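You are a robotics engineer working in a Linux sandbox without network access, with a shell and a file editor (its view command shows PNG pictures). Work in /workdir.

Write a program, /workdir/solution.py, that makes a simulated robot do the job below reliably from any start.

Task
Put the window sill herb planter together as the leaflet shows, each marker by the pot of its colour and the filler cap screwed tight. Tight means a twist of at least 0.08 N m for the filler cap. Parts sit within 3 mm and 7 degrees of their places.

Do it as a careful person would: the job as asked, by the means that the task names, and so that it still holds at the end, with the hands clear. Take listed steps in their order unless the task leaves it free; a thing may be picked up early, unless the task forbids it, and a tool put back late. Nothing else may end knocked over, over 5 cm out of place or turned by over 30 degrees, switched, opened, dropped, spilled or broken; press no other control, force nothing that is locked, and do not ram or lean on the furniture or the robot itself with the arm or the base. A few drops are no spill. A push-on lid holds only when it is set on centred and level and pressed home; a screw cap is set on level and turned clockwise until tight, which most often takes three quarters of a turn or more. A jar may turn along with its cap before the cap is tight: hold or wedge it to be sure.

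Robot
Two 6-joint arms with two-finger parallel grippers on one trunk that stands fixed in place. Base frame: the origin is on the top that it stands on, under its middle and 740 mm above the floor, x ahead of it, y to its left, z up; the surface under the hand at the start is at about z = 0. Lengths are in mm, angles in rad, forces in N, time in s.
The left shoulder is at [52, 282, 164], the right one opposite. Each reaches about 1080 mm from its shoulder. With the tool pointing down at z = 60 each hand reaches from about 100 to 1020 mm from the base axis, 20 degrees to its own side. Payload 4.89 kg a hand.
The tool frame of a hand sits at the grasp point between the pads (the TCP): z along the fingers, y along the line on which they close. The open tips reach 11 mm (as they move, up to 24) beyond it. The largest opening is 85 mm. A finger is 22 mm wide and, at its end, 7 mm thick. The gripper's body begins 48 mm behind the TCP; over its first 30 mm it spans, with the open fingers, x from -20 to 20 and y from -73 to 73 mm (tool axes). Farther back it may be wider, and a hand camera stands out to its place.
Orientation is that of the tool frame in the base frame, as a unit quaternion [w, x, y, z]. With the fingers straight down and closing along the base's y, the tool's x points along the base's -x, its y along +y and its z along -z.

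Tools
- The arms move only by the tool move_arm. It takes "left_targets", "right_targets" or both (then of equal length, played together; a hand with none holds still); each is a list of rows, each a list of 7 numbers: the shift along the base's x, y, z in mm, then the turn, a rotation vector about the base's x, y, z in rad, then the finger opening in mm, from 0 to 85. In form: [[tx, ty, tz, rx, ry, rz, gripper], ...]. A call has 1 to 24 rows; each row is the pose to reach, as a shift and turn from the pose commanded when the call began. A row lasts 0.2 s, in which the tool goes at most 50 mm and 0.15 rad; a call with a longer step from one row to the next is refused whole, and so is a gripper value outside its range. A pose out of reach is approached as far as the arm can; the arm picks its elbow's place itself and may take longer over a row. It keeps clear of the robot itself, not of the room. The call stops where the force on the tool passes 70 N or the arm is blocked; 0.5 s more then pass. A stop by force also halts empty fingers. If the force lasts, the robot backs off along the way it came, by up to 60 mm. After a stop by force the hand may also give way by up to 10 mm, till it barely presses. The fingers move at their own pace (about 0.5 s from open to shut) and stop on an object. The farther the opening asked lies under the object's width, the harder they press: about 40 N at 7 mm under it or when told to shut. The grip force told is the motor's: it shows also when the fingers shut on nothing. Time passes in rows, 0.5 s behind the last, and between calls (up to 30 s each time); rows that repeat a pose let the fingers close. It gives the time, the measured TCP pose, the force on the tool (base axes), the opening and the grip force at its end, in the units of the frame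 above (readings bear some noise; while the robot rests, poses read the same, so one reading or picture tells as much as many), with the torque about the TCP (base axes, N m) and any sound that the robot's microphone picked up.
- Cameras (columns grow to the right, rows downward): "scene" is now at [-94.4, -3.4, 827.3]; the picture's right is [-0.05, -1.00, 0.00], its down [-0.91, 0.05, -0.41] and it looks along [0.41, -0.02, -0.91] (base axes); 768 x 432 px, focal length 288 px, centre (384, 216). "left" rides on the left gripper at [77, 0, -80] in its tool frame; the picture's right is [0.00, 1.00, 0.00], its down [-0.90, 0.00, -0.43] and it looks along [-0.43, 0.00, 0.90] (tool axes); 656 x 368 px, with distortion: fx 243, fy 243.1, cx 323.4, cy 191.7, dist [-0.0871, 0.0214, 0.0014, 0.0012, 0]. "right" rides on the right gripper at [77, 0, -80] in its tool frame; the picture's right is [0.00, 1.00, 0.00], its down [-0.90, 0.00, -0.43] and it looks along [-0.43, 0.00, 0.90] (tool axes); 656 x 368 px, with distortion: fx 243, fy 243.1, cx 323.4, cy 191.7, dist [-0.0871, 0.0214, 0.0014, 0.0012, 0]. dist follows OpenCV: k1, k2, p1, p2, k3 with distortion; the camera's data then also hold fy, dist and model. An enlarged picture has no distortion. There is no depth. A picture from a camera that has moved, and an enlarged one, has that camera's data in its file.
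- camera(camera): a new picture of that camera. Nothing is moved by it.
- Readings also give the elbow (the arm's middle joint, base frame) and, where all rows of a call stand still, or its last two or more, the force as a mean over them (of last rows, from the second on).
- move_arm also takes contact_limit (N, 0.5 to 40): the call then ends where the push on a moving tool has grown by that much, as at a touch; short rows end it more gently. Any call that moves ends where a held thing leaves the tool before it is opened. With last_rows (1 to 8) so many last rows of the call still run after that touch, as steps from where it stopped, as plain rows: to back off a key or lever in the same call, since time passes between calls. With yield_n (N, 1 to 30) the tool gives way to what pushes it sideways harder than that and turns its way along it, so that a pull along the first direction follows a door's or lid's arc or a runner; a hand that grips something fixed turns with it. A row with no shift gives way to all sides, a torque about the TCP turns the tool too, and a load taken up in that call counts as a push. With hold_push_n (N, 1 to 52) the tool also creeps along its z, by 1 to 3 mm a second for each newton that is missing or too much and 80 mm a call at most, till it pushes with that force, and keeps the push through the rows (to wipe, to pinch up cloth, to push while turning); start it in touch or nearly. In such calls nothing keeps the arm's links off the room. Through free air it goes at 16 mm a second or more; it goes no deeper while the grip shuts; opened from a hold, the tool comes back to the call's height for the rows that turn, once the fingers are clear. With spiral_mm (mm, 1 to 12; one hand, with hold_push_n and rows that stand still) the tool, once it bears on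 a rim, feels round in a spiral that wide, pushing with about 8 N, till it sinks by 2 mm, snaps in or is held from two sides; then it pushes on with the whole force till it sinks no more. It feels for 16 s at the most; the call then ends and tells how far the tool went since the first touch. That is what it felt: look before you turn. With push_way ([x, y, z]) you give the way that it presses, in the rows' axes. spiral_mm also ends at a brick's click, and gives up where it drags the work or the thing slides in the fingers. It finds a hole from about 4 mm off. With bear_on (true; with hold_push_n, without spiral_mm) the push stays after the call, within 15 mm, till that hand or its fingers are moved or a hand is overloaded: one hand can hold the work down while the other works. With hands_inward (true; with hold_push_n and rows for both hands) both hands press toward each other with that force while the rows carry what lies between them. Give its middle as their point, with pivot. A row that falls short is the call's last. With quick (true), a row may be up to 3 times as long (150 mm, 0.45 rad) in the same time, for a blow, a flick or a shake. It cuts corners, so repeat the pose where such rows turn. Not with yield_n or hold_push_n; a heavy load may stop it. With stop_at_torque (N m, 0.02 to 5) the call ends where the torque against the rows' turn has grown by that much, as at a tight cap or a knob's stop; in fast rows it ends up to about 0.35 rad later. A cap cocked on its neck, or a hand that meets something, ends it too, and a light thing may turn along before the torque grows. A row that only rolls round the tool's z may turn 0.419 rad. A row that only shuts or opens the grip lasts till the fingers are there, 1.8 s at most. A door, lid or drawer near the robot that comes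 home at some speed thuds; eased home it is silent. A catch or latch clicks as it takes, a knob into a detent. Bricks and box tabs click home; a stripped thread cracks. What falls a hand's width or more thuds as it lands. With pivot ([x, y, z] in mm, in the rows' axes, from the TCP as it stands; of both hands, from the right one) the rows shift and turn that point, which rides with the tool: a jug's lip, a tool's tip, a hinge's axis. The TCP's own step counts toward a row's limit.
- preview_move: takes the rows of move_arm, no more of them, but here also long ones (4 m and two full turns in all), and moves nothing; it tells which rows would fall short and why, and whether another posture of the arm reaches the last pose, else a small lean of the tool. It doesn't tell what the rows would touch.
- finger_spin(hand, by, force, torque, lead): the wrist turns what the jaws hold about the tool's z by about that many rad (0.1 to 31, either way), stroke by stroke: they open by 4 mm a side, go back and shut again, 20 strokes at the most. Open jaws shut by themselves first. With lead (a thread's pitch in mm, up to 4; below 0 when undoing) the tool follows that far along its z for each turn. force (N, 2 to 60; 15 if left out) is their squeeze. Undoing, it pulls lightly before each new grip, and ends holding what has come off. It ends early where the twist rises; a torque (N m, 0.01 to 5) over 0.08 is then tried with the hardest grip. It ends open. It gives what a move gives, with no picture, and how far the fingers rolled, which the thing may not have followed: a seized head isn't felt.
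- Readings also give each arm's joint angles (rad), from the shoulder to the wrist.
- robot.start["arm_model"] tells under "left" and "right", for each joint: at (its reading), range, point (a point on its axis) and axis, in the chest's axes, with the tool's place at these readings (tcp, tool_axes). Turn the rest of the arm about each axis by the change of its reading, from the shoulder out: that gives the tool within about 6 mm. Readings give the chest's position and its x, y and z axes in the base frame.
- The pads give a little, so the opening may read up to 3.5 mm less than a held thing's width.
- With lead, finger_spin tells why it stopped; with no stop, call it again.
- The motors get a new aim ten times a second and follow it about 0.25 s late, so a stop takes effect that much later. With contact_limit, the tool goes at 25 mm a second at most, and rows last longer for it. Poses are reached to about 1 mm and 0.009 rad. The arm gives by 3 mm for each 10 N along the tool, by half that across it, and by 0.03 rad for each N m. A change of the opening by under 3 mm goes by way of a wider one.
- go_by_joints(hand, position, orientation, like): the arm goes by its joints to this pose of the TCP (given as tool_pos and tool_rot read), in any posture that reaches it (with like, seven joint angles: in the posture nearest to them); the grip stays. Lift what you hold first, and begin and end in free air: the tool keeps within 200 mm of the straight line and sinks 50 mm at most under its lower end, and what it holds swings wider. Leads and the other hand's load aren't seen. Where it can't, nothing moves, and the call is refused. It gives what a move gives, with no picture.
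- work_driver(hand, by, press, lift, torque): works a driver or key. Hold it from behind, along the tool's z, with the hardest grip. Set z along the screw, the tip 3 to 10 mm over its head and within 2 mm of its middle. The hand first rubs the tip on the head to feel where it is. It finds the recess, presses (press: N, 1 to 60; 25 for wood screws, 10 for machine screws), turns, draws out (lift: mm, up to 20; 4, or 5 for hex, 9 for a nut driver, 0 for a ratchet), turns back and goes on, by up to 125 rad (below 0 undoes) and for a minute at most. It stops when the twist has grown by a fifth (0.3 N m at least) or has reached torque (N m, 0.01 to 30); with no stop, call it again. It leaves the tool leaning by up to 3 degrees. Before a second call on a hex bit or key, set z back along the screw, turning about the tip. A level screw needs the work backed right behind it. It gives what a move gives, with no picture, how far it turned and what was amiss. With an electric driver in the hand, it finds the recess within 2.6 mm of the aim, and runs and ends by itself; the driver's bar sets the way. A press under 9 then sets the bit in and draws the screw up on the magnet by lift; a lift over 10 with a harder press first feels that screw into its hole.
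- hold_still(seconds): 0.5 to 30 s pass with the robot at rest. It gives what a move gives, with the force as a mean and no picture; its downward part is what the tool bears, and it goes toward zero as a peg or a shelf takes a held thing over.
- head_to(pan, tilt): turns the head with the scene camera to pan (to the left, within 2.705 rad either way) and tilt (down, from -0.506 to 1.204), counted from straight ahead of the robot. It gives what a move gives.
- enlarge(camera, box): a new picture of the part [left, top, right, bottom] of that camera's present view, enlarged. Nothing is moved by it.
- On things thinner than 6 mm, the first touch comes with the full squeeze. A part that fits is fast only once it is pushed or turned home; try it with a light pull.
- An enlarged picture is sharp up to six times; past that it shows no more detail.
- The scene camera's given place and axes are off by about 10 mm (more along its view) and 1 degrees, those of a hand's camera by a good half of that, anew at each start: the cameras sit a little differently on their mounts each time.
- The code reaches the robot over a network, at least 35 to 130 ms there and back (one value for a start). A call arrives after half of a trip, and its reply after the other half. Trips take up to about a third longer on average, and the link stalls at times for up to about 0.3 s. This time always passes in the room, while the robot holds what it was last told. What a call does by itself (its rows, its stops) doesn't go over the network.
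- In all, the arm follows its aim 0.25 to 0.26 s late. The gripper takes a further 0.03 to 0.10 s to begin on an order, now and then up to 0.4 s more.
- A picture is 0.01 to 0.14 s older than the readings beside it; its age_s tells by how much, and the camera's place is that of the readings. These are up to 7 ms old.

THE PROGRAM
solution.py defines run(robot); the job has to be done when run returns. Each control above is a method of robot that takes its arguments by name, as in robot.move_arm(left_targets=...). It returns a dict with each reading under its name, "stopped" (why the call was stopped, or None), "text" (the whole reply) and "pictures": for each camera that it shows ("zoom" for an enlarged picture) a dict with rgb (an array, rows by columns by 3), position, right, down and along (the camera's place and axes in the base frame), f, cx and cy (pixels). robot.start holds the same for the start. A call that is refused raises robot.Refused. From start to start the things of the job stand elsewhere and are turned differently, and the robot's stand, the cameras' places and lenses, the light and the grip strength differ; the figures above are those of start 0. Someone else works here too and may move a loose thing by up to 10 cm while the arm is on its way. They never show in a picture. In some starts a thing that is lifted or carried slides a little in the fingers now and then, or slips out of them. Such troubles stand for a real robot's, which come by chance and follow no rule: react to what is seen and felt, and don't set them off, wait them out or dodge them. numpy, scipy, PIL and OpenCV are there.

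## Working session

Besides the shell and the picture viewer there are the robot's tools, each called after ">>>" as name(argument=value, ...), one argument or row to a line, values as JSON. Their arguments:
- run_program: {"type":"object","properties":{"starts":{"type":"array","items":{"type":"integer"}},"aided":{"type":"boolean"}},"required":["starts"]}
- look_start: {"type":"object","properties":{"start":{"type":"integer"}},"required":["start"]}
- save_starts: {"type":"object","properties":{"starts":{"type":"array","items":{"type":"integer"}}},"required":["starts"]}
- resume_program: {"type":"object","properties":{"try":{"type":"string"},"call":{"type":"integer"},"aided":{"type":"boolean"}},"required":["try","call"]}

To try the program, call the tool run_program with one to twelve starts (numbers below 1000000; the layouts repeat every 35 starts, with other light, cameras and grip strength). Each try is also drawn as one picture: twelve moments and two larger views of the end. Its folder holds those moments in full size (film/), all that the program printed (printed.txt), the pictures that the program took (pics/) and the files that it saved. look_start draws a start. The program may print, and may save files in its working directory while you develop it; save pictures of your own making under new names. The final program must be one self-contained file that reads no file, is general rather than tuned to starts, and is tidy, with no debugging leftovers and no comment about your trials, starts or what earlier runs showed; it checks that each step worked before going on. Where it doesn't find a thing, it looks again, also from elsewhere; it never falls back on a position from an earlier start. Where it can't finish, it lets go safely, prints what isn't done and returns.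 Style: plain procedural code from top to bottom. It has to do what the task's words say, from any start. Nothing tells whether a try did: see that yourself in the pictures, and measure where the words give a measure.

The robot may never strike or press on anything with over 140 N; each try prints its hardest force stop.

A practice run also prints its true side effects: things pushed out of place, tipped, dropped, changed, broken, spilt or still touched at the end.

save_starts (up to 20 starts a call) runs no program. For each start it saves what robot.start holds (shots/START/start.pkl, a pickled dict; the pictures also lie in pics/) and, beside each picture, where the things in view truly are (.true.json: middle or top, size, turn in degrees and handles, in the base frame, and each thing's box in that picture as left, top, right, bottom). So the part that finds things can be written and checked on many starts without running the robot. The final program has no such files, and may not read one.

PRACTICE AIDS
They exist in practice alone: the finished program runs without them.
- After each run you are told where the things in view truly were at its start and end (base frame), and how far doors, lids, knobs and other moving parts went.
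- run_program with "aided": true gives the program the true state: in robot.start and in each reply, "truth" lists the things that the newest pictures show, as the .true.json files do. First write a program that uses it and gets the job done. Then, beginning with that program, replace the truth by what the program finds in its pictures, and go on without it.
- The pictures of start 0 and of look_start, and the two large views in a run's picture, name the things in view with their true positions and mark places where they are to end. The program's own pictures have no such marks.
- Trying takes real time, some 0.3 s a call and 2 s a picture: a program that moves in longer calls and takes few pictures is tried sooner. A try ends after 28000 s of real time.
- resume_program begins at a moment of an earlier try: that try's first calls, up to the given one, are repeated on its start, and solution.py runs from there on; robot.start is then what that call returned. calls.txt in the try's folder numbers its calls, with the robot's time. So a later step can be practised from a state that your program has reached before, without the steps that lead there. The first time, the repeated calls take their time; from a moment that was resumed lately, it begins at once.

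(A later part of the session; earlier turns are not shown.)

```bash
cd /workdir && cat src/d_job.py
```

```text
# ---------------------------------------------------------------- finding the parts

# Where the hands look from (x, y and yaw); the last three serve when the first three do not show a part.
LOOKOUTS = {"right": ((400, -300, 1.57), (330, -60, 1.57), (330, -60, 2.9),
                      (330, -130, 2.4), (330, -250, 0.0), (380, -120, -1.2)),
            "left": ((400, 330, -1.57), (330, 250, 0.0), (330, 130, -2.4),
                     (330, 60, -2.9), (330, 60, -1.57), (380, 120, 1.2))}
LOOKOUT_HEIGHT = 380

# The colour to look for from above, the height at which it shows, the height of the
# part's own origin, and in how many steps of 5 degrees the part's looks repeat.
SIGNS = {"lid": ("wood", LID_HEIGHT, LID_HEIGHT, 72), "trough": ("white", 60, 0, 36), "holder": ("wood", 26, 0, 36),
         "cap": ("blue", 12, 0, 1), "chives pot": ("yellow", 52, 0, 1), "sage pot": ("purple", 56, 0, 1),
         "basil pot": ("green", 56, 0, 1), "cup": ("black", 57, 0, 1)}
FALLEN_COLOURS = {"cap": "blue", "tube": "mint", "stick": "red", "cup": "dark",
                  "basil": "green", "sage": "purple", "chives": "yellow"}


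def part_of(kind):
    return next(part for part in now.parts if part["kind"] == kind)


def base_of(part):
    return part_of("trough" if part["kind"] == "lid" else "lid")


def on_table(part):
    """How freely a part may shift and turn on a level surface; a lid that has slipped may also slope."""
    if loose_lid(part):
        return [8, 8, 8, 0.1, 0.1, 0.1]
    return [8, 8, 0, 0, 0, 0.1 if has_sides(part) or askew(part) else 0]


def loose_lid(part):
    return part["kind"] == "lid" and part["hand"] is not None and not part["seated"]


def has_sides(part):
    return part["kind"] in ("lid", "trough", "holder") or "marker" in part["kind"]


def survey(views):
    """Pictures of the whole table from above; each hand that is empty takes that many."""
    shots = []
    for hand, lookouts in LOOKOUTS.items():
        if held_by(hand) is None:
            now.grip[hand] = 0
            for x, y, yaw in lookouts[:views]:
                travel(hand, held_back(hand, hand_pose([x, y, LOOKOUT_HEIGHT], yaw)))
                shots.append(shoot(hand))
            if hand not in now.gain:
                now.gain[hand] = balance(shots[-views:])
    return shots


def best_views(part, shots, spread, reach=14):
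    """The part's pose in the shot that agrees best, and how well the two best shots agree."""
    views = sorted((fit(part, [shot], spread, reach=reach) for shot in shots), key=lambda view: -view[1])
    return views[0][0], np.mean([quality for _, quality in views[:2]])


def place(part, pose):
    part["pose"] = pose
    follow_carriers()


def standing_guesses(part, shots, floor=0):
    """Where the part may stand upright: for each place a rank, how well the shots agree, and the pose."""
    colour, z, origin, turns = SIGNS[part["kind"]]
    attitudes = [pose_at(z=floor + origin, yaw=step * np.pi / 36) for step in range(turns)]
    guesses = []
    for score, start in candidates(part, shots, attitudes, colour, floor + z):
        place(part, start)
        pose, quality = best_views(part, shots, on_table(part))
        if part["kind"] == "holder":
            ways = [stocked(part, pose @ pose_at(yaw=yaw), shots) for yaw in (0, np.pi)]
            pose, quality = max(ways, key=lambda way: way[1])
        if score > 0.03:
            guesses.append((score ** (3 if part["kind"] in ("lid", "trough") else 0.5) * quality, quality, pose))
    return guesses


def fallen_guesses(part, shots):
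    """Where the part may stand or lie after a fall: on the table, on the lid or on the holder."""
    lid, holder = part_of("lid"), part_of("holder")
    supports = [(None, 0)] + [(other, top) for other, top in ((lid, LID_TOP), (holder, 28))
                              if other["pose"] is not None and (other is holder or other["seated"])]
    colour, lying = FALLEN_COLOURS[part["kind"].split()[0]], lying_pose(part["kind"])
    guesses = []
    for support, floor in supports:
        for rest, yaws in ((np.eye(4), YAWS[:12 if has_sides(part) else 1]), (lying, YAWS)):
            attitudes = [pose_at(z=floor, yaw=yaw) @ rest for yaw in yaws]
            z = middle_of(dict(part, pose=attitudes[0]))[2]
            for score, start in candidates(part, shots, attitudes, colour, z, support, count=1 if support else 14):
                middle = pose_at(*middle_of(dict(part, pose=start)))
                for turn in (0, np.pi)[:1 + (rest is lying)] if score > 0.1 else ():
                    place(part, middle @ pose_at(yaw=turn) @ inverse(middle) @ start)
                    pose, quality = best_views(part, shots, on_table(part), reach=7)
                    guesses.append((score ** 0.2 * quality, quality, pose))
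    return guesses


def likeliest(part, guesses):
    """The guess of the highest rank, where places count less that a close look has found empty."""
    def trust(pose):
        return 0.5 ** sum(kind == part["kind"] and distance(empty, pose) < 20 for kind, empty in now.found_empty)
    guesses = [(rank * trust(pose), quality * trust(pose), pose) for rank, quality, pose in guesses if quality > 0.35]
    return max(guesses, key=lambda guess: guess[0], default=(0, 0, None))


def pick_out(part, shots):
    """Sets the part's pose to its likeliest place in the shots, or to None."""
    holder, guesses = part_of("holder"), []
    part.update(fallen=False, tried=[])
    place(part, None)
    if part["kind"] in SIGNS:
        floors = (0, TROUGH_TOP / 2, TROUGH_TOP) if loose_lid(part) else [(LID_TOP - LID_HEIGHT) * part["seated"]]
        guesses = [guess for floor in floors for guess in standing_guesses(part, shots, floor)]
    elif holder["pose"] is not None:
        place(part, holder["pose"] @ part["socket"])
        quality = max(best_views(part, shots, [2, 2, 0, 0, 0, 0], reach=3.5)[1], 0.4)
        guesses = [(quality, quality, part["pose"])]
    _, quality, pose = likeliest(part, guesses)
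    if quality < (0.5 if part["hand"] is None else 0.75) and part["kind"].split()[0] in FALLEN_COLOURS:
        _, fallen_quality, fallen_pose = likeliest(part, fallen_guesses(part, shots))
        if fallen_quality > quality + 0.15:
            part["fallen"] = True
            return place(part, fallen_pose)
    place(part, pose)
    if part["socket"] is not None and pose is not None:
        attach(part, holder, part["socket"])


def stock():
    """The parts that came in the holder and are neither in a hand nor in their places yet."""
    return [part for part in now.parts if part["socket"] is not None and not part["seated"] and not in_hand(part)]


def stocked(holder, pose, shots):
    """The holder's pose, and how well the coloured parts that should stand in it show there."""
    place(holder, pose)
    trials = [dict(part, self=part, pose=pose @ part["socket"]) for part in stock() if part["kind"] != "tube"]
    return pose, np.mean([best_views(trial, shots, [2, 2, 0, 0, 0, 0], reach=3.5)[1] for trial in trials])


def calibrate(hand):
    """Looks at the lid from three places to learn how the camera sits on the hand."""
    lid, side = part_of("lid"), SIDE[hand]
    x, y = np.clip(lid["pose"][:2, 3] + [40, 0], [260, -140], [330, 140])
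    lean = np.clip((x - lid["pose"][0, 3] - 40) / 250, 0, 0.4)
    shots = []
    for pose in (hand_pose([x, y - 75 * side, 160], 0, lean), hand_pose([x, y + 75 * side, 220], 0, lean),
                 hand_pose([x - 20, y, 190], -1.9 * side)):
        move(hand, between(hand, now.aim[hand], pose)) if shots else travel(hand, pose)
        shots.append(shoot(hand, surroundings(lid, 25)))
    if fit_mount(hand, lid, shots) > 0.5:
        now.calibrated.add(hand)
    else:
        now.mount[hand] = np.eye(4)


def look_round_shoulders():
    """Finds the pots near the arms' bases before an arm swings outward, as its shoulder could knock one over."""
    shots = []
    for hand, side in SIDE.items():
        now.grip[hand] = 0
        arm = pose_at(*ARM_BASE[hand], yaw=side * now.first_swing[hand])
        for yaw in (1.7, 2.4):
            move(hand, route(hand, arm @ hand_pose([340, -WRIST_OFFSET * side, LOOKOUT_HEIGHT], -yaw * side)))
            shots.append(shoot(hand))
        balance(shots[-2:])
    for pot in (part for part in now.parts if "pot" in part["kind"]):
        place(pot, likeliest(pot, standing_guesses(pot, shots))[2])


def find_parts(views):
    """Surveys the table and finds every part that stands on it; the first time, also sets up the cameras."""
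    if not now.gain:
        look_round_shoulders()
    shots, lid = survey(views), part_of("lid")
    if len(now.calibrated) < 2:
        pick_out(lid, shots)
        for hand in HANDS * 2:
            if hand not in now.calibrated and lid["pose"] is not None:
                calibrate(hand)
        if len(now.calibrated) < 2:
            return place(lid, None)
    whole = not any(in_hand(part) for part in now.parts)
    loose = [part for part in now.parts if part["carrier"] is None and (whole or part["pose"] is None)
             and (part["kind"] != "holder" or stock())]
    trough_pose = part_of("trough")["pose"]
    for part in loose:
        place(part, None)
    for part in loose:
        # A lid that has slipped may hide the trough, which then keeps its place until it is looked at.
        if part["kind"] == "trough" and trough_pose is not None and loose_lid(lid):
            place(part, trough_pose)
        else:
            pick_out(part, shots)
    if whole:
        now.unknown = carve(shots)


def locate(*parts):
    """Makes sure that the parts' places are known, looking again and from more sides where one is not."""
    for views in (3, 6):
        if any(part["pose"] is None for part in parts):
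            find_parts(views)
    for part in parts:
        if part["pose"] is None:
            raise Trouble(f"the {part['kind']} was not found")


def look_at(hand, part, spread, frame=None, reach=14, least=0.45):
    """Measures the part closely; tells whether it was there. The farther off it seems, the better it has to agree."""
    pose, quality = best_fit(part, shoot(hand, surroundings(part, reach)), spread, frame, reach)
    if quality < least + np.linalg.norm((pose - part["pose"])[:2, 3]) / 60:
        return False
    part["pose"] = pose
    if part["carrier"] is not None:
        part["offset"] = inverse(part["carrier"]["pose"]) @ pose
    follow_carriers()
    return True


def give_up_place(part):
    now.found_empty.append((part["kind"], part["pose"]))
    attach(part, None)
    place(part, None)
    raise Trouble(f"the {part['kind']} is no longer where it was seen")


def expect(hand, part):
    """Measures a part that should still be where it was last seen."""
    if not look_at(hand, part, on_table(part)):
        give_up_place(part)


def bring_camera(first_choice, view):
    """Brings a hand to the pose; gives that hand, or None if neither reaches it."""
    for hand in (first_choice, OTHER[first_choice]):
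        make_room_for(hand)
        now.grip[hand] = 85
        if open_route(hand, view):
            travel(hand, view)
            return hand
    return None


def examine(part):
    """Looks at a fallen part from three sides to find how it rests, for it may lean on something."""
    middle, shots = middle_of(part), []
    obstacles, height = obstacles_near(middle, part), max(110, 175 - middle[2])
    for lean in (0, 0.5, -0.5):
        for yaw in (0, 1.6, -1.6, 3.1, 0.8, -0.8):
            view = hand_pose(middle, yaw, lean) @ pose_at(x=30, z=-height - 70 * abs(lean))
            if len(shots) < 3 and crowding(view, 85, obstacles) < 10:
                hand = bring_camera(HANDS[int(middle[1] < 0)], view)
                shots += [shoot(hand, surroundings(part, 40))] if hand else []
    pose, quality = best_attitude(part, shots) if len(shots) > 1 else (None, 0)
    if quality < 0.5:
        give_up_place(part)
    # Both faces of a marker look alike; the upper one counts as its front, which the wrist has room to be on.
    place(part, pose @ pose_at(yaw=np.pi * (pose[2, 1] > 0)))


# ---------------------------------------------------------------- picking up

# spots: where the pads meet the part; width: its width there; opening: that of the fingers on their way down;
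# bite: how far the fingertips reach past the spot; depth: how far the part sinks into its place;
# hover: from where, counted from its place, both it and the place show well.
HOLDS = {"lid": dict(spots=[(8, POT_Y, -3), (-68, POT_Y, -3)], width=30.3, opening=62, bite=8, depth=7,
                     hover=(0, 25, 125)),
         "cap": dict(spots=[(0, 0, 10)], width=31, opening=48, bite=7, depth=6),
         "tube": dict(spots=[(0, 0, 68)], width=20.4, opening=38, bite=12, depth=53, hover=(-26, -25, 85)),
         "stick": dict(spots=[(0, 0, 87)], width=12.6, opening=30, bite=9, depth=76),
         "cup": dict(spots=[(0, 0, 52)], width=51.2, opening=68, bite=13, depth=44)}
for herb in HERBS:
    HOLDS[herb + " pot"] = dict(spots=[(0, 0, 57)], width=45.5, opening=62, depth=50,
                                bite=10 if herb == "chives" else 13)
    HOLDS[herb + " marker"] = dict(spots=[(0, 0, 31)], width=34.2, opening=43, bite=10, depth=18)
LEANS = (0, 0.26, -0.26, 0.44, -0.44, 0.6, 0.8)
STEEPEST_LEAN = 1.1


def lowest_tip(pose, width):
    return apply(pose, [[x, 0, fingertip(width)] for x in (-11, 11)])[:, 2].min()


def grasp_pose(part, spot, yaw, lean):
    """The tool's pose for a grip that is given in the part's own frame."""
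    hold = HOLDS[part["kind"]]
    pose = part["pose"] @ hand_pose(spot, yaw, lean) @ pose_at(z=hold["bite"] - fingertip(hold["width"]))
    floor = skin(part)[:, 2].min() + (0.5 if askew(part) else 2)
    return shifted(pose, z=max(floor - lowest_tip(pose, hold["width"]), 0))


def grips(part):
    """The yaws and leans in which the part can be gripped."""
    pose = part["pose"]
    if askew(part):
        up = np.arctan2(pose[2, 1], pose[2, 0])
        yaw = np.copysign(np.pi / 2, up) if has_sides(part) else up
        leans = [max(tilt_of(pose) - slant, 0) for slant in [0.77, 0.57] + [0] * part["fallen"]]
        return [grip for lean in leans for grip in ((yaw, lean), (yaw + np.pi, -lean))]
    x, y = min((pose[:2, 3] - base for base in ARM_BASE.values()), key=np.linalg.norm)
    yaws = (np.pi / 2, -np.pi / 2) if has_sides(part) else YAWS + np.arctan2(y, x) - yaw_of(pose)
    return [(yaw, lean) for yaw in yaws for lean in LEANS]


def seat_pose(part):
    """Where the part belongs, in the base frame."""
    if part["kind"] != "lid":
        return part_of("lid")["pose"] @ part["seat"]
    trough = part_of("trough")["pose"]
    return trough @ pose_at(z=LID_TOP, yaw=0 if np.cos(yaw_of(trough) + 1.05) > 0 else np.pi)


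def settings(hand, part, offset):
    """The turns in which the hand may set the part into its place, with their costs, cheapest first."""
    seat = seat_pose(part)
    rim = seat[2, 3] + HOLDS[part["kind"]]["depth"] + 3
< truncated lines 325-387 >
...es)


def back_out(hand):
    """Draws the hand back along its fingers, where the arm itself bars the way straight up."""
    move(hand, between(hand, now.aim[hand], now.aim[hand] @ pose_at(z=-130), stride=20))


def lay_down(hand, part):
    """Lays a fallen part down where the lid has left the table free, turned so that it is easy to grip."""
    x, y = np.clip(part_of("lid")["home"][:2, 3], [170, -150], [260, 150])
    obstacles, opening = obstacles_near(np.array([x, y]), part), HOLDS[part["kind"]]["opening"]
    at_origin = shifted(part["pose"], *-middle_of(part)[:2], -skin(part)[:, 2].min())
    ways = []
    for yaw in YAWS:
        laid = dict(part, pose=pose_at(x, y, yaw=yaw) @ at_origin)
        home, grasp = laid["pose"] @ inverse(part["offset"]), grasp_pose(laid, part["spot"], *grips(laid)[0])
        ways.append((sum(crowding(pose, opening, obstacles) + strain(hand, pose) for pose in (home, grasp)), home))
    part["home"] = min(ways, key=lambda way: way[0])[1]
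    put_back(hand, part)


def pick_up(part):
    """Looks at the part once more from just above, grips it and lifts it."""
    hold = HOLDS[part["kind"]]
    if part["fallen"]:
        examine(part)
    hand, grasp = plan_grasp(part)
    clear = skin(part)[:, 2].max() - lowest_tip(grasp_pose(part, *grasp), hold["width"]) + 12
    travel(hand, shifted(grasp_pose(part, *grasp), z=max(clear + 20, 75)))
    expect(hand, part)
    settle(hand, shifted(grasp_pose(part, *grasp), z=clear), within=1.5)
    expect(hand, part)
    goal = grasp_pose(part, *grasp)
    correct(hand, shifted(goal, z=clear), within=0.8)
    if feel_down(hand, tool(hand)[2, 3] - goal[2, 3], force=5, stride=5) and tool(hand)[2, 3] > goal[2, 3] + 2.5:
        raise Trouble(f"the fingers met something on their way to the {part['kind']}")
    correct(hand, goal, within=0.8)
    set_grip(hand, 0)
    if abs(opening_of(hand) - hold["width"]) > 3.5:
        set_grip(hand, hold["opening"])
        raise Trouble(f"the fingers missed the {part['kind']}")
    offset = inverse(tool(hand)) @ part["pose"]
    offset = shifted(offset, y=-apply(offset, grasp[0])[1])
    part.update(hand=hand, home=tool(hand), spot=grasp[0], gripped=offset, seated=False, fallen=False, tried=[])
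    attach(part, hand, offset)
    move(hand, between(hand, now.aim[hand], shifted(now.aim[hand], z=30), stride=8))
    if part["kind"] == "lid":
        measure_hold(hand, part)
        draw_clear(hand, part)
    if abs(grasp[2]) > STEEPEST_LEAN:
        lay_down(hand, part)
        pick_up(part)
    elif open_setting(hand, part, part["offset"]) is None:
        back_out(hand)


# ---------------------------------------------------------------- putting in

def measure_hold(hand, part):
    """Measures how the part sits in the fingers, where it may have slid or tipped since it was gripped."""
    shot = shoot(hand, np.vstack([skin(part), skin(part) - [0, 0, 20]]))
    gripped = tool(hand) @ part["gripped"]
    pivot = pose_at(*apply(gripped, part["spot"]), heading(tool(hand)))
    spread = [0.4, 0.3, 5, 0.01, 0.08, 0.01 * has_sides(part)]
    slips = [(0, 0, z, 0, 0) for z in (0, 6, -6, -12, -18, -24)] + [(x, 0, z, 0, 0) for z in (0, -8) for x in (-4, 4)]
    slips += [(0, 0, -3, 0, tip) for tip in (-0.2, 0.2, -0.4, 0.4)]
    if part["kind"] == "lid":
        spread = [3, 1, 5, 0.05, 0.08, 0.05]
        slips += [(0, 0, -2, sag, 0) for sag in (-0.12, 0.12, -0.24, 0.24, -0.36, 0.36)]
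    pose, quality = best_fit(part, shot, spread, pivot, 7)
    for slip in slips if quality < 0.7 else ():
        frame = pivot @ twist([*slip, 0])
        slid = dict(part, self=part, pose=frame @ inverse(pivot) @ gripped)
        pose, quality = better_fit(gripped, (pose, quality), best_fit(slid, shot, spread, frame, 7))
    if quality > 0.35:
        attach(part, hand, inverse(tool(hand)) @ pose)


def aim_at_seat(hand, part):
    """Brings the held part over its place and measures both; gives the tool's pose with the part seated."""
    hold, base = HOLDS[part["kind"]], base_of(part)
    make_room_for(hand)
    turn = open_setting(hand, part, part["offset"])
    if turn is None:
        put_back(hand, part)
        raise Trouble(f"the {hand} hand does not reach the place of the {part['kind']}")
    goal = seat_pose(part) @ pose_at(yaw=turn) @ inverse(part["offset"])
    travel(hand, shifted(goal, *seat_pose(part)[:3, :3] @ hold.get("hover", (0, 0, hold["depth"] + 32))))
    measure_hold(hand, part)
    expect(hand, base)
    return seat_pose(part) @ pose_at(yaw=turn) @ inverse(part["offset"])


def put_in(hand, part):
    """Lowers the held part into its place, feeling for the opening if it meets the rim, and lets go."""
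    depth = HOLDS[part["kind"]]["depth"]
    entered = depth - min(depth / 2, 6)
    for _ in range(3):
        goal = aim_at_seat(hand, part)
        settle(hand, shifted(goal, z=depth + 25), part["offset"][:3, 3], within=1)
        if not feel_down(hand, 22, force=4):
            correct(hand, shifted(goal, z=depth + 3), part["offset"][:3, 3])
            feel_down(hand, depth + 8, force=4)
        if entered < tool(hand)[2, 3] - goal[2, 3] < depth + 4:
            follow(hand, [now.aim[hand]] * 8, hold_push_n=8, push_way=[0, 0, -1])
        if entered < tool(hand)[2, 3] - goal[2, 3] < depth + 4:
            follow(hand, [now.aim[hand]] * 3, hold_push_n=8, push_way=[0, 0, -1], spiral_mm=4)
        gap = tool(hand)[2, 3] - goal[2, 3]
        # A cap that has caught on its neck would lift the lid, so it is let go and judged by sight.
        if gap <= (depth + 4 if part["kind"] == "cap" else entered):
            if gap > 2:
                feel_down(hand, gap + 3, force=7)
            return let_go(hand, part)
        rise(hand, 25)
    raise Trouble(f"the {part['kind']} does not go in")


def let_go(hand, part):
    width = opening_of(hand)
    attach(part, None)
    set_grip(hand, min(width + (22 if part["kind"] == "lid" else 9), 85))
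    move(hand, between(hand, now.aim[hand], shifted(now.aim[hand], z=24), stride=8)
         + between(hand, shifted(now.aim[hand], z=24), shifted(now.aim[hand], z=70)))


def put_back(hand, part):
    """Sets the held part down where it came from or, if there is no way there, straight below."""
    make_room_for(hand)
    move(hand, open_route(hand, shifted(part["home"], z=50)) or [])
    feel_down(hand, tool(hand)[2, 3] - part["home"][2, 3] + 5, force=5)
    let_go(hand, part)


def sits_in_place(part):
    """Looks from up to three sides whether the part sits level and fully down in its place.

    If it does not, the part keeps the pose in which it was seen, or None."""
    kind, lid, seen = part["kind"], part_of("lid"), None
    if part is lid:
        rest = seat_pose(part) if part["pose"] is None else part["pose"]
        carrier, rest = None, pose_at(*rest[:2, 3], LID_TOP, yaw_of(rest))
        spread, most_tilt, height = [5, 5, 5, 0.05, 0.05, 0.05], 0.012, 205
    else:
        carrier, rest = lid, seat_pose(part)
        spread, most_tilt, height = [0.4, 0.4, 5, 0.015, 0.015, 0.02 * has_sides(part)], 0.1, 185
    for aside in (0, 0.6, -0.6):
        part["pose"] = rest
        attach(part, carrier, part["seat"])
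        view = hand_pose([*rest[:2, 3], height], yaw_of(lid["pose"]) + np.pi / 2 + aside)
        hand = bring_camera(part["hand"], view @ pose_at(x=45))
        if hand is None:
            continue
        if carrier is lid:
            expect(hand, lid)
            rest = part["pose"]
        if look_at(hand, part, spread, rest @ pose_at(z=HOLDS[kind]["depth"]), 7, 0.75 if kind == "cap" else 0.45):
            off = inverse(rest) @ part["pose"]
            if off[2, 3] < -8:
                continue
            if off[2, 3] < (2.5 if kind in ("lid", "cap") else 4.5) and tilt_of(off) < most_tilt:
                mark_seated(part)
                return True
            seen = part["pose"]
    part.update(seated=False, carrier=None)
    place(part, seen)
    return False


def mark_seated(part):
    part["seated"] = True
    if part["kind"] == "lid":
        part["pose"] = pose_at(*part["pose"][:2, 3], LID_TOP, yaw_of(part["pose"]))
        attach(part_of("trough"), part, pose_at(z=-LID_TOP))
    else:
        attach(part, part_of("lid"), part["seat"])


def install(part):
    """Brings the part into its place, from wherever an earlier attempt has left it."""
    base = base_of(part)
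    locate(base)
    if not in_hand(part):
        lost = part["pose"] is None and part["hand"] is not None
        if (lost or part["carrier"] is base) and sits_in_place(part):
            return
        locate(part, base)
        pick_up(part)
    put_in(part["hand"], part)
    if not sits_in_place(part):
        raise Trouble(f"the {part['kind']} does not sit in its place")


# ---------------------------------------------------------------- screwing the cap

HOLD_DOWN_SPOT = (-136, -22)
CAP_SPOT = (0, 0, 9)
CAP_SET_ON, CAP_SCREWED_DOWN = pose_at(*NECK, 6), pose_at(*NECK, 0)


def plan_screwing(cap):
    """Brings one hand over the lid's far end; gives it, its yaw and the yaw in which the other reaches the cap."""
    lid = part_of("lid")
    facing = yaw_of(lid["pose"]) + np.pi / 2
    plans = []
    for helper in HANDS:
        for helper_yaw in (facing - 0.8, facing + np.pi + 0.8):
            for yaw in (np.pi / 2, -np.pi / 2):
                over = hand_pose(apply(lid["pose"], [*HOLD_DOWN_SPOT, 60]), helper_yaw)
                grasp = grasp_pose(cap, CAP_SPOT, yaw, 0)
                crossed = SIDE[helper] * (grasp[1, 3] - over[1, 3])
                cost = strain(helper, over) + strain(OTHER[helper], grasp) + crossed / 10
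                plans.append((cost, helper, helper_yaw, yaw))
    for _, helper, helper_yaw, yaw in sorted(plans):
        now.grip[helper], now.grip[OTHER[helper]] = 0, 46
        make_room_for(helper)
        over = hand_pose(apply(lid["pose"], [*HOLD_DOWN_SPOT, 60]), helper_yaw)
        if open_route(helper, shifted(over, z=-35)):
            travel(helper, over)
            if open_route(OTHER[helper], grasp_pose(cap, CAP_SPOT, yaw, 0)):
                return helper, helper_yaw, yaw
    raise Trouble("the hands do not reach the cap and the lid together")


def hold_lid_down(hand, yaw):
    lid = part_of("lid")
    expect(hand, lid)
    settle(hand, hand_pose(apply(lid["pose"], [*HOLD_DOWN_SPOT, fingertip(0) + 5]), yaw), within=1.5)
    if not feel_down(hand, 10, force=3, stride=2):
        raise Trouble("the lid was not felt")
    follow(hand, [now.aim[hand]] * 4, hold_push_n=12, bear_on=True)


def turn_cap(hand, cap, yaw):
    """Turns the cap until the twist says that it is tight; tells whether it came to that."""
    travel(hand, shifted(grasp_pose(cap, CAP_SPOT, yaw, 0), z=70))
    expect(hand, part_of("lid"))
    goal = grasp_pose(cap, CAP_SPOT, yaw, 0)
    settle(hand, shifted(goal, z=22), within=0.8)
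    feel_down(hand, tool(hand)[2, 3] - goal[2, 3], force=5)
    correct(hand, goal)
    for _ in range(4):
        reply = note(now.robot.finger_spin(hand=hand, by=9, force=20, torque=0.15, lead=3))
        now.aim[hand] = tool(hand)
        if reply["stopped"]:
            break
    set_grip(hand, 48)
    rise(hand, 70)
    return "torque" in (reply["stopped"] or "")


def screw_cap(cap):
    """One hand holds the lid down while the other turns the cap tight."""
    locate(part_of("lid"))
    if not cap["seated"]:
        attach(cap, part_of("lid"), CAP_SET_ON)
        cap["seat"] = CAP_SET_ON
        install(cap)
    helper, helper_yaw, yaw = plan_screwing(cap)
    hold_lid_down(helper, helper_yaw)
    now.busy.discard(helper)
    try:
        tight = turn_cap(OTHER[helper], cap, yaw)
    finally:
        now.busy.add(helper)
        rise(helper, 60)
    cap.update(hand=OTHER[helper], seat=CAP_SCREWED_DOWN)
    if not sits_in_place(cap) or not tight:
        raise Trouble("the cap did not come tight")


# ---------------------------------------------------------------- the job

def new_part(kind, seat=None, holder=None, socket=None):
    """A part with its seat in the lid and, if it comes in the holder, its socket there."""
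    socket = pose_at(*socket) if holder else None
    part = dict(kind=kind, pose=None, seat=seat, socket=socket, carrier=holder, offset=socket,
                seated=False, fallen=False, hand=None, tried=[])
    now.parts.append(part)
    return part


def leaflet_steps():
    """Makes the list of parts and gives the steps in the leaflet's order."""
    lid = new_part("lid")
    new_part("trough")
    holder = new_part("holder")
    cap = new_part("cap", CAP_SET_ON)
    tube = new_part("tube", pose_at(*GAUGE, -53), holder, TUBE_SOCKET)
    stick = new_part("stick", pose_at(*GAUGE, -48), holder, STICK_SOCKET)
    markers = [new_part(herb + " marker", pose_at(HERB_X[herb], SLOT_Y, -18), holder, MARKER_SOCKETS[herb])
               for herb in reversed(HERBS)]
    # The basil pot is sought last, as the chives' leaves have its colour.
    pots = [new_part(herb + " pot", pose_at(HERB_X[herb], POT_Y, -35)) for herb in reversed(HERBS)]
    cups = [new_part("cup", pose_at(HERB_X[herb], POT_Y, -44)) for herb in reversed(HERBS)]
    return ([(install, lid), (install, cap), (screw_cap, cap)]
            + [(install, part) for part in [tube, stick] + cups + pots[::-1] + markers])


def attempt(step, part):
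    """Tries a step several times; tells whether it worked."""
    for _ in range(9):
        try:
            step(part)
            return True
        except (Trouble, now.robot.Refused) as trouble:
            print(f"{part['kind']}: {trouble}")
    return False


def clear_hand(hand):
    """Puts back what the hand still holds and moves it out of the way."""
    part = held_by(hand)
    try:
        if part is not None:
            put_back(hand, part)
        park(hand)
    except (Trouble, now.robot.Refused) as trouble:
        print(f"The {hand} hand is not clear: {trouble}")


def run(robot):
    now.robot, now.readings, now.parts = robot, dict(robot.start), []
    now.gain, now.calibrated, now.busy, now.found_empty = {}, set(), set(HANDS), []
    now.mount = {hand: np.eye(4) for hand in HANDS}
    now.aim = {hand: tool(hand) for hand in HANDS}
    now.first_swing = {hand: swing(hand, tool(hand)) for hand in HANDS}
    now.grip = {hand: 85 for hand in HANDS}
    now.lens = {hand: dict(robot.start["pictures"][hand]) for hand in HANDS}
    for hand, lens in now.lens.items():
        lens["place"] = inverse(tool(hand)) @ camera_frame(lens)
    now.unknown = np.full((len(ROOM_X), len(ROOM_Y)), ROOM_Z[-1], np.float32)

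    steps = leaflet_steps()
    while steps and attempt(*steps[0]):
        steps.pop(0)
    for hand in sorted(HANDS, key=lambda hand: hand not in now.busy):
        clear_hand(hand)
    for step, part in steps:
        print(f"Not done: {'putting in' if step is install else 'screwing tight'} the {part['kind']}")
    if not steps:
        print("The planter is put together.")
```

```bash
cd /workdir && cp solution.py final_051.py
```

```text
(no output)
```

>>> run_program(
  starts=[30,31,32,33,34],
)

```text
start 30: the program ran to its end; ended at 574 s after 477 calls; force stops 0; side effects: none; picture: runs/051_start30/film.png
truly, at the start (base frame, mm): planter trough middle [346.0, -64.0, 33.0], turned -94.0 degrees; planter lid middle [168.0, -62.0, 13.0], turned 82.0 degrees; wick cup middle [258.0, 159.0, 30.0], turned -99.0 degrees; basil pot middle [419.0, 322.0, 51.0], turned 5.0 degrees; basil marker middle [310.0, -349.0, 30.0], turned -73.0 degrees; wick cup middle [0.0, 119.0, 30.0], turned 15.0 degrees; sage pot middle [376.0, 193.0, 51.0], turned 101.0 degrees; sage marker middle [326.0, -401.0, 30.0], turned -73.0 degrees; wick cup middle [118.0, 143.0, 30.0], turned -97.0 degrees; chives pot middle [311.0, 269.0, 54.0], turned -156.0 degrees; chives marker middle [294.0, -296.0, 30.0], turned -73.0 degrees; gauge tube middle [357.0, -298.0, 49.0], turned -73.0 degrees; float stick middle [377.0, -365.0, 56.0], turned -73.0 degrees; filler cap middle [206.0, -330.0, 8.0], turned 154.0 degrees; leaflet middle [551.0, -66.0, 133.0], turned -86.0 degrees; parts holder middle [339.0, -340.0, 14.0], turned -73.0 degrees
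truly, at the end (base frame, mm): planter trough middle [346.0, -65.0, 33.0], turned -94.0 degrees; planter lid middle [346.0, -65.0, 72.0], turned -94.0 degrees; wick cup middle [353.0, -112.0, 57.0], turned -109.0 degrees; basil pot middle [364.0, 39.0, 87.0], turned 4.0 degrees; basil marker middle [320.0, 43.0, 74.0], turned -94.0 degrees; wick cup middle [364.0, 39.0, 57.0], turned 35.0 degrees; sage pot middle [358.0, -37.0, 87.0], turned 54.0 degrees; sage marker middle [314.0, -33.0, 74.0], turned -94.0 degrees; wick cup middle [357.0, -36.0, 57.0], turned -95.0 degrees; chives pot middle [352.0, -112.0, 90.0], turned 156.0 degrees; chives marker middle [308.0, -109.0, 74.0], turned -94.0 degrees; gauge tube middle [363.0, -180.0, 60.0], turned -55.0 degrees; float stick middle [363.0, -180.0, 72.0], turned -57.0 degrees; filler cap middle [319.0, -177.0, 80.0], turned 137.0 degrees; door panel middle [246.0, 447.0, 74.0], turned -90.0 degrees; leaflet middle [455.0, 672.0, 133.0], turned -90.0 degrees
The planter is put together.

start 31: the program ran to its end; ended at 843 s after 615 calls; force stops 0; side effects: none; picture: runs/051_start31/film.png
truly, at the start (base frame, mm): planter trough middle [325.0, -34.0, 33.0], turned -83.0 degrees; planter lid middle [151.0, 11.0, 13.0], turned -97.0 degrees; wick cup middle [190.0, 237.0, 30.0], turned -68.0 degrees; basil pot middle [235.0, 326.0, 51.0], turned -174.0 degrees; basil marker middle [337.0, -294.0, 30.0], turned -92.0 degrees; wick cup middle [337.0, 336.0, 30.0], turned -83.0 degrees; sage pot middle [331.0, 162.0, 51.0], turned -176.0 degrees; sage marker middle [335.0, -349.0, 30.0], turned -92.0 degrees; wick cup middle [72.0, 263.0, 30.0], turned 167.0 degrees; chives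 pot middle [341.0, 243.0, 54.0], turned -120.0 degrees; chives marker middle [339.0, -239.0, 30.0], turned -92.0 degrees; gauge tube middle [398.0, -261.0, 49.0], turned -92.0 degrees; float stick middle [396.0, -331.0, 56.0], turned -92.0 degrees; filler cap middle [234.0, -302.0, 8.0], turned -140.0 degrees; parts holder middle [367.0, -295.0, 14.0], turned -92.0 degrees; leaflet middle [537.0, 99.0, 133.0], turned -89.0 degrees
truly, at the end (base frame, mm): planter trough middle [325.0, -34.0, 33.0], turned -83.0 degrees; planter lid middle [325.0, -33.0, 72.0], turned -83.0 degrees; wick cup middle [322.0, 72.0, 57.0], turned -98.0 degrees; basil pot middle [321.0, 72.0, 87.0], turned 163.0 degrees; basil marker middle [278.0, 67.0, 74.0], turned -83.0 degrees; wick cup middle [340.0, -78.0, 57.0], turned -150.0 degrees; sage pot middle [332.0, -3.0, 87.0], turned -139.0 degrees; sage marker middle [287.0, -8.0, 74.0], turned -83.0 degrees; wick cup middle [331.0, -3.0, 57.0], turned 37.0 degrees; chives pot middle [340.0, -79.0, 90.0], turned -156.0 degrees; chives marker middle [297.0, -83.0, 74.0], turned -83.0 degrees; gauge tube middle [366.0, -142.0, 60.0], turned -125.0 degrees; float stick middle [365.0, -142.0, 72.0], turned -69.0 degrees; filler cap middle [322.0, -148.0, 80.0], turned -148.0 degrees; door panel middle [246.0, 497.0, 74.0], turned -90.0 degrees; panel holder middle [211.0, 497.0, 14.0], turned -90.0 degrees
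lid: the trough is no longer where it was seen
lid: the lid does not sit in its place
lid: the lid does not sit in its place
cup: the cup is no longer where it was seen
cup: the cup is no longer where it was seen
The planter is put together.

start 32: the program ran to its end; ended at 570 s after 455 calls; force stops 0; side effects: none; picture: runs/051_start32/film.png
truly, at the start (base frame, mm): planter trough middle [412.0, -6.0, 33.0], turned -95.0 degrees; planter lid middle [151.0, 176.0, 13.0], turned -94.0 degrees; wick cup middle [281.0, 21.0, 30.0], turned -26.0 degrees; basil pot middle [397.0, 401.0, 51.0], turned -46.0 degrees; basil marker middle [307.0, -352.0, 30.0], turned -67.0 degrees; wick cup middle [397.0, 297.0, 30.0], turned -158.0 degrees; sage pot middle [441.0, 191.0, 51.0], turned -83.0 degrees; sage marker middle [328.0, -402.0, 30.0], turned -67.0 degrees; wick cup middle [297.0, 298.0, 30.0], turned -155.0 degrees; chives pot middle [263.0, 212.0, 54.0], turned 13.0 degrees; chives marker middle [285.0, -301.0, 30.0], turned -67.0 degrees; gauge tube middle [348.0, -296.0, 49.0], turned -67.0 degrees; float stick middle [376.0, -360.0, 56.0], turned -67.0 degrees; filler cap middle [147.0, -98.0, 8.0], turned 172.0 degrees; leaflet middle [627.0, 4.0, 133.0], turned -90.0 degrees; leaflet middle [505.0, 722.0, 133.0], turned -90.0 degrees
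truly, at the end (base frame, mm): planter trough middle [412.0, -6.0, 33.0], turned -95.0 degrees; planter lid middle [411.0, -6.0, 72.0], turned -95.0 degrees; wick cup middle [430.0, 99.0, 57.0], turned -32.0 degrees; basil pot middle [430.0, 99.0, 87.0], turned -78.0 degrees; basil marker middle [386.0, 102.0, 74.0], turned -94.0 degrees; wick cup middle [418.0, -53.0, 57.0], turned 174.0 degrees; sage pot middle [424.0, 23.0, 87.0], turned -79.0 degrees; sage marker middle [380.0, 27.0, 74.0], turned -95.0 degrees; wick cup middle [424.0, 24.0, 57.0], turned 134.0 degrees; chives pot middle [418.0, -53.0, 90.0], turned -21.0 degrees; chives marker middle [374.0, -49.0, 74.0], turned -95.0 degrees; gauge tube middle [429.0, -121.0, 60.0], turned -49.0 degrees; float stick middle [428.0, -121.0, 72.0], turned -51.0 degrees; filler cap middle [385.0, -117.0, 80.0], turned 122.0 degrees; door panel middle [296.0, 497.0, 74.0], turned -90.0 degrees; panel holder middle [261.0, 497.0, 14.0], turned -90.0 degrees
The planter is put together.

start 33: the program ran to its end; ended at 593 s after 464 calls; force stops 0; side effects: none; picture: runs/051_start33/film.png
truly, at the start (base frame, mm): planter trough middle [359.0, 17.0, 33.0], turned -86.0 degrees; planter lid middle [156.0, 19.0, 13.0], turned 93.0 degrees; wick cup middle [481.0, 312.0, 30.0], turned -20.0 degrees; basil pot middle [495.0, 388.0, 51.0], turned 167.0 degrees; basil marker middle [366.0, -295.0, 30.0], turned -101.0 degrees; wick cup middle [304.0, 233.0, 30.0], turned 7.0 degrees; sage pot middle [403.0, 229.0, 51.0], turned -144.0 degrees; sage marker middle [355.0, -349.0, 30.0], turned -101.0 degrees; wick cup middle [155.0, 234.0, 30.0], turned 102.0 degrees; chives pot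 middle [381.0, 363.0, 54.0], turned -40.0 degrees; chives marker middle [376.0, -241.0, 30.0], turned -101.0 degrees; gauge tube middle [431.0, -272.0, 49.0], turned -101.0 degrees; float stick middle [418.0, -340.0, 56.0], turned -101.0 degrees; filler cap middle [283.0, -294.0, 8.0], turned 118.0 degrees; leaflet middle [572.0, 43.0, 133.0], turned -86.0 degrees; door panel middle [296.0, 497.0, 74.0], turned -90.0 degrees
truly, at the end (base frame, mm): planter trough middle [360.0, 17.0, 33.0], turned -86.0 degrees; planter lid middle [360.0, 18.0, 72.0], turned -86.0 degrees; wick cup middle [373.0, -27.0, 57.0], turned 15.0 degrees; basil pot middle [363.0, 125.0, 87.0], turned 128.0 degrees; basil marker middle [318.0, 122.0, 74.0], turned -86.0 degrees; wick cup middle [368.0, 48.0, 57.0], turned 4.0 degrees; sage pot middle [369.0, 47.0, 87.0], turned 145.0 degrees; sage marker middle [324.0, 46.0, 74.0], turned -86.0 degrees; wick cup middle [363.0, 124.0, 57.0], turned -146.0 degrees; chives pot middle [374.0, -27.0, 90.0], turned -99.0 degrees; chives marker middle [330.0, -30.0, 74.0], turned -86.0 degrees; gauge tube middle [393.0, -92.0, 60.0], turned -135.0 degrees; float stick middle [393.0, -92.0, 72.0], turned -95.0 degrees; filler cap middle [350.0, -96.0, 80.0], turned 123.0 degrees; door panel middle [296.0, 497.0, 74.0], turned -90.0 degrees; name plate middle [221.0, 497.0, 33.0], turned -90.0 degrees
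The planter is put together.

start 34: the program ran to its end; ended at 598 s after 477 calls; force stops 0; side effects: none; picture: runs/051_start34/film.png
truly, at the start (base frame, mm): planter trough middle [403.0, -21.0, 33.0], turned -79.0 degrees; planter lid middle [172.0, -70.0, 13.0], turned -83.0 degrees; wick cup middle [256.0, 260.0, 30.0], turned -114.0 degrees; basil pot middle [499.0, 387.0, 51.0], turned 54.0 degrees; basil marker middle [333.0, -352.0, 30.0], turned -77.0 degrees; sage pot middle [372.0, 235.0, 51.0], turned -158.0 degrees; sage marker middle [345.0, -406.0, 30.0], turned -77.0 degrees; wick cup middle [81.0, 158.0, 30.0], turned 93.0 degrees; chives pot middle [273.0, 169.0, 54.0], turned -27.0 degrees; chives marker middle [320.0, -298.0, 30.0], turned -77.0 degrees; gauge tube middle [383.0, -304.0, 49.0], turned -77.0 degrees; float stick middle [399.0, -373.0, 56.0], turned -77.0 degrees; filler cap middle [225.0, -301.0, 8.0], turned 47.0 degrees; leaflet middle [618.0, -25.0, 133.0], turned -89.0 degrees; parts holder middle [362.0, -345.0, 14.0], turned -77.0 degrees; door panel middle [296.0, 497.0, 74.0], turned -90.0 degrees
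truly, at the end (base frame, mm): planter trough middle [404.0, -20.0, 33.0], turned -79.0 degrees; planter lid middle [404.0, -21.0, 72.0], turned -79.0 degrees; wick cup middle [423.0, -64.0, 57.0], turned -109.0 degrees; basil pot middle [394.0, 86.0, 87.0], turned 54.0 degrees; basil marker middle [350.0, 76.0, 74.0], turned -79.0 degrees; wick cup middle [408.0, 11.0, 57.0], turned -153.0 degrees; sage pot middle [408.0, 10.0, 87.0], turned -179.0 degrees; sage marker middle [365.0, 2.0, 74.0], turned -78.0 degrees; wick cup middle [394.0, 86.0, 57.0], turned 109.0 degrees; chives pot middle [423.0, -64.0, 90.0], turned -38.0 degrees; chives marker middle [380.0, -73.0, 74.0], turned -79.0 degrees; gauge tube middle [452.0, -126.0, 60.0], turned -41.0 degrees; float stick middle [451.0, -126.0, 72.0], turned -44.0 degrees; filler cap middle [409.0, -135.0, 80.0], turned -42.0 degrees; door panel middle [296.0, 497.0, 74.0], turned -90.0 degrees; panel holder middle [261.0, 497.0, 14.0], turned -90.0 degrees
The planter is put together.
```

View /workdir/runs/051_start31/film.png

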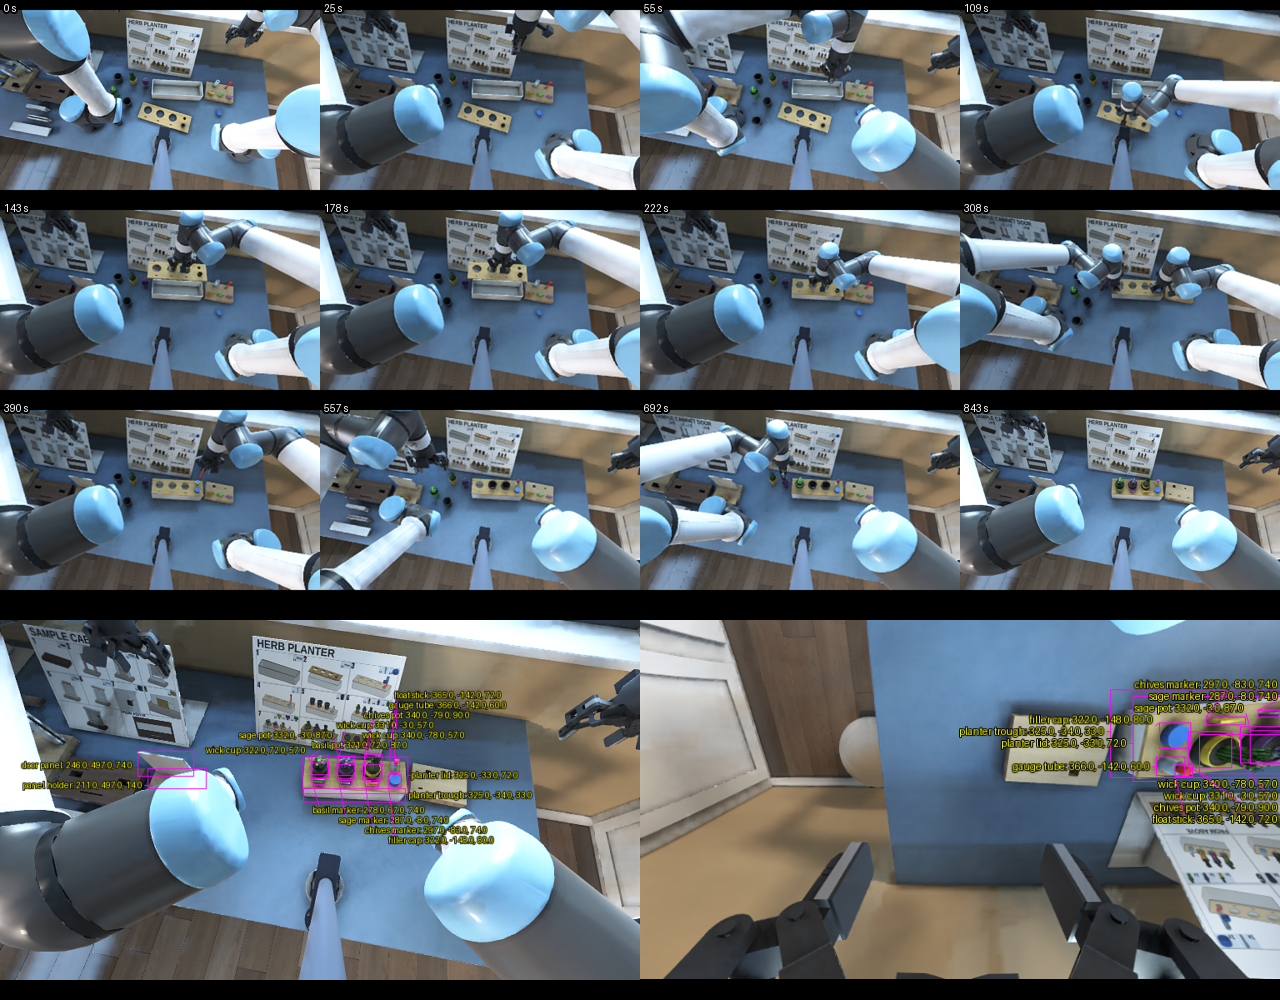

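```bash
cd /workdir && ls runs/051_start31 && ls runs/051_start31/pics | wc -l && head -5 runs/051_start31/calls.txt | cut -c1-250 && grep -n -i "spin" runs/051_start3*/calls.txt | cut -c1-300
```

```text
calls.txt
film
film.png
pics
printed.txt
solution.py
276
1 3.4 s move_arm
2 3.9 s enlarge
3 5.9 s move_arm
4 6.4 s enlarge
5 10.5 s move_arm
runs/051_start30/calls.txt:129:129 208.8 s finger_spin
runs/051_start30/calls.txt:130:130 235.6 s finger_spin
runs/051_start31/calls.txt:216:216 307.8 s finger_spin
runs/051_start31/calls.txt:217:217 333.2 s finger_spin
runs/051_start32/calls.txt:126:126 214.6 s finger_spin
runs/051_start32/calls.txt:127:127 240.2 s finger_spin
runs/051_start33/calls.txt:131:131 226.9 s finger_spin
runs/051_start33/calls.txt:132:132 253.0 s finger_spin
runs/051_start34/calls.txt:126:126 210.2 s finger_spin
runs/051_start34/calls.txt:127:127 235.2 s finger_spin
028 (final build src_027, unaided): 20 FAIL (basil pot not found at close look), 21-24 ok (22: lid and cup slipped out, recovered)
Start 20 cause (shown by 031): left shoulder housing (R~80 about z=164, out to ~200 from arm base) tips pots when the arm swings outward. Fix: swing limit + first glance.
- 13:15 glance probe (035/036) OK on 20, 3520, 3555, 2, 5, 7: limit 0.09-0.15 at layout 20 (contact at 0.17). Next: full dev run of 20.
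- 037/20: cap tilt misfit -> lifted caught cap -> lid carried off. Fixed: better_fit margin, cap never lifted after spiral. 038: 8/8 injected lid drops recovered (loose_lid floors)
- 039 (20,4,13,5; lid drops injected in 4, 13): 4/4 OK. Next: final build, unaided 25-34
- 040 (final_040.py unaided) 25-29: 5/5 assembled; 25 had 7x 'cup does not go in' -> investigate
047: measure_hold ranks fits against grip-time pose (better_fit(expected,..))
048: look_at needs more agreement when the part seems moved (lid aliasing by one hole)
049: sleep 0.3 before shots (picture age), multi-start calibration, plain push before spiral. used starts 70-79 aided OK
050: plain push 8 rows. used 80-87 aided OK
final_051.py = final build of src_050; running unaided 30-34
```

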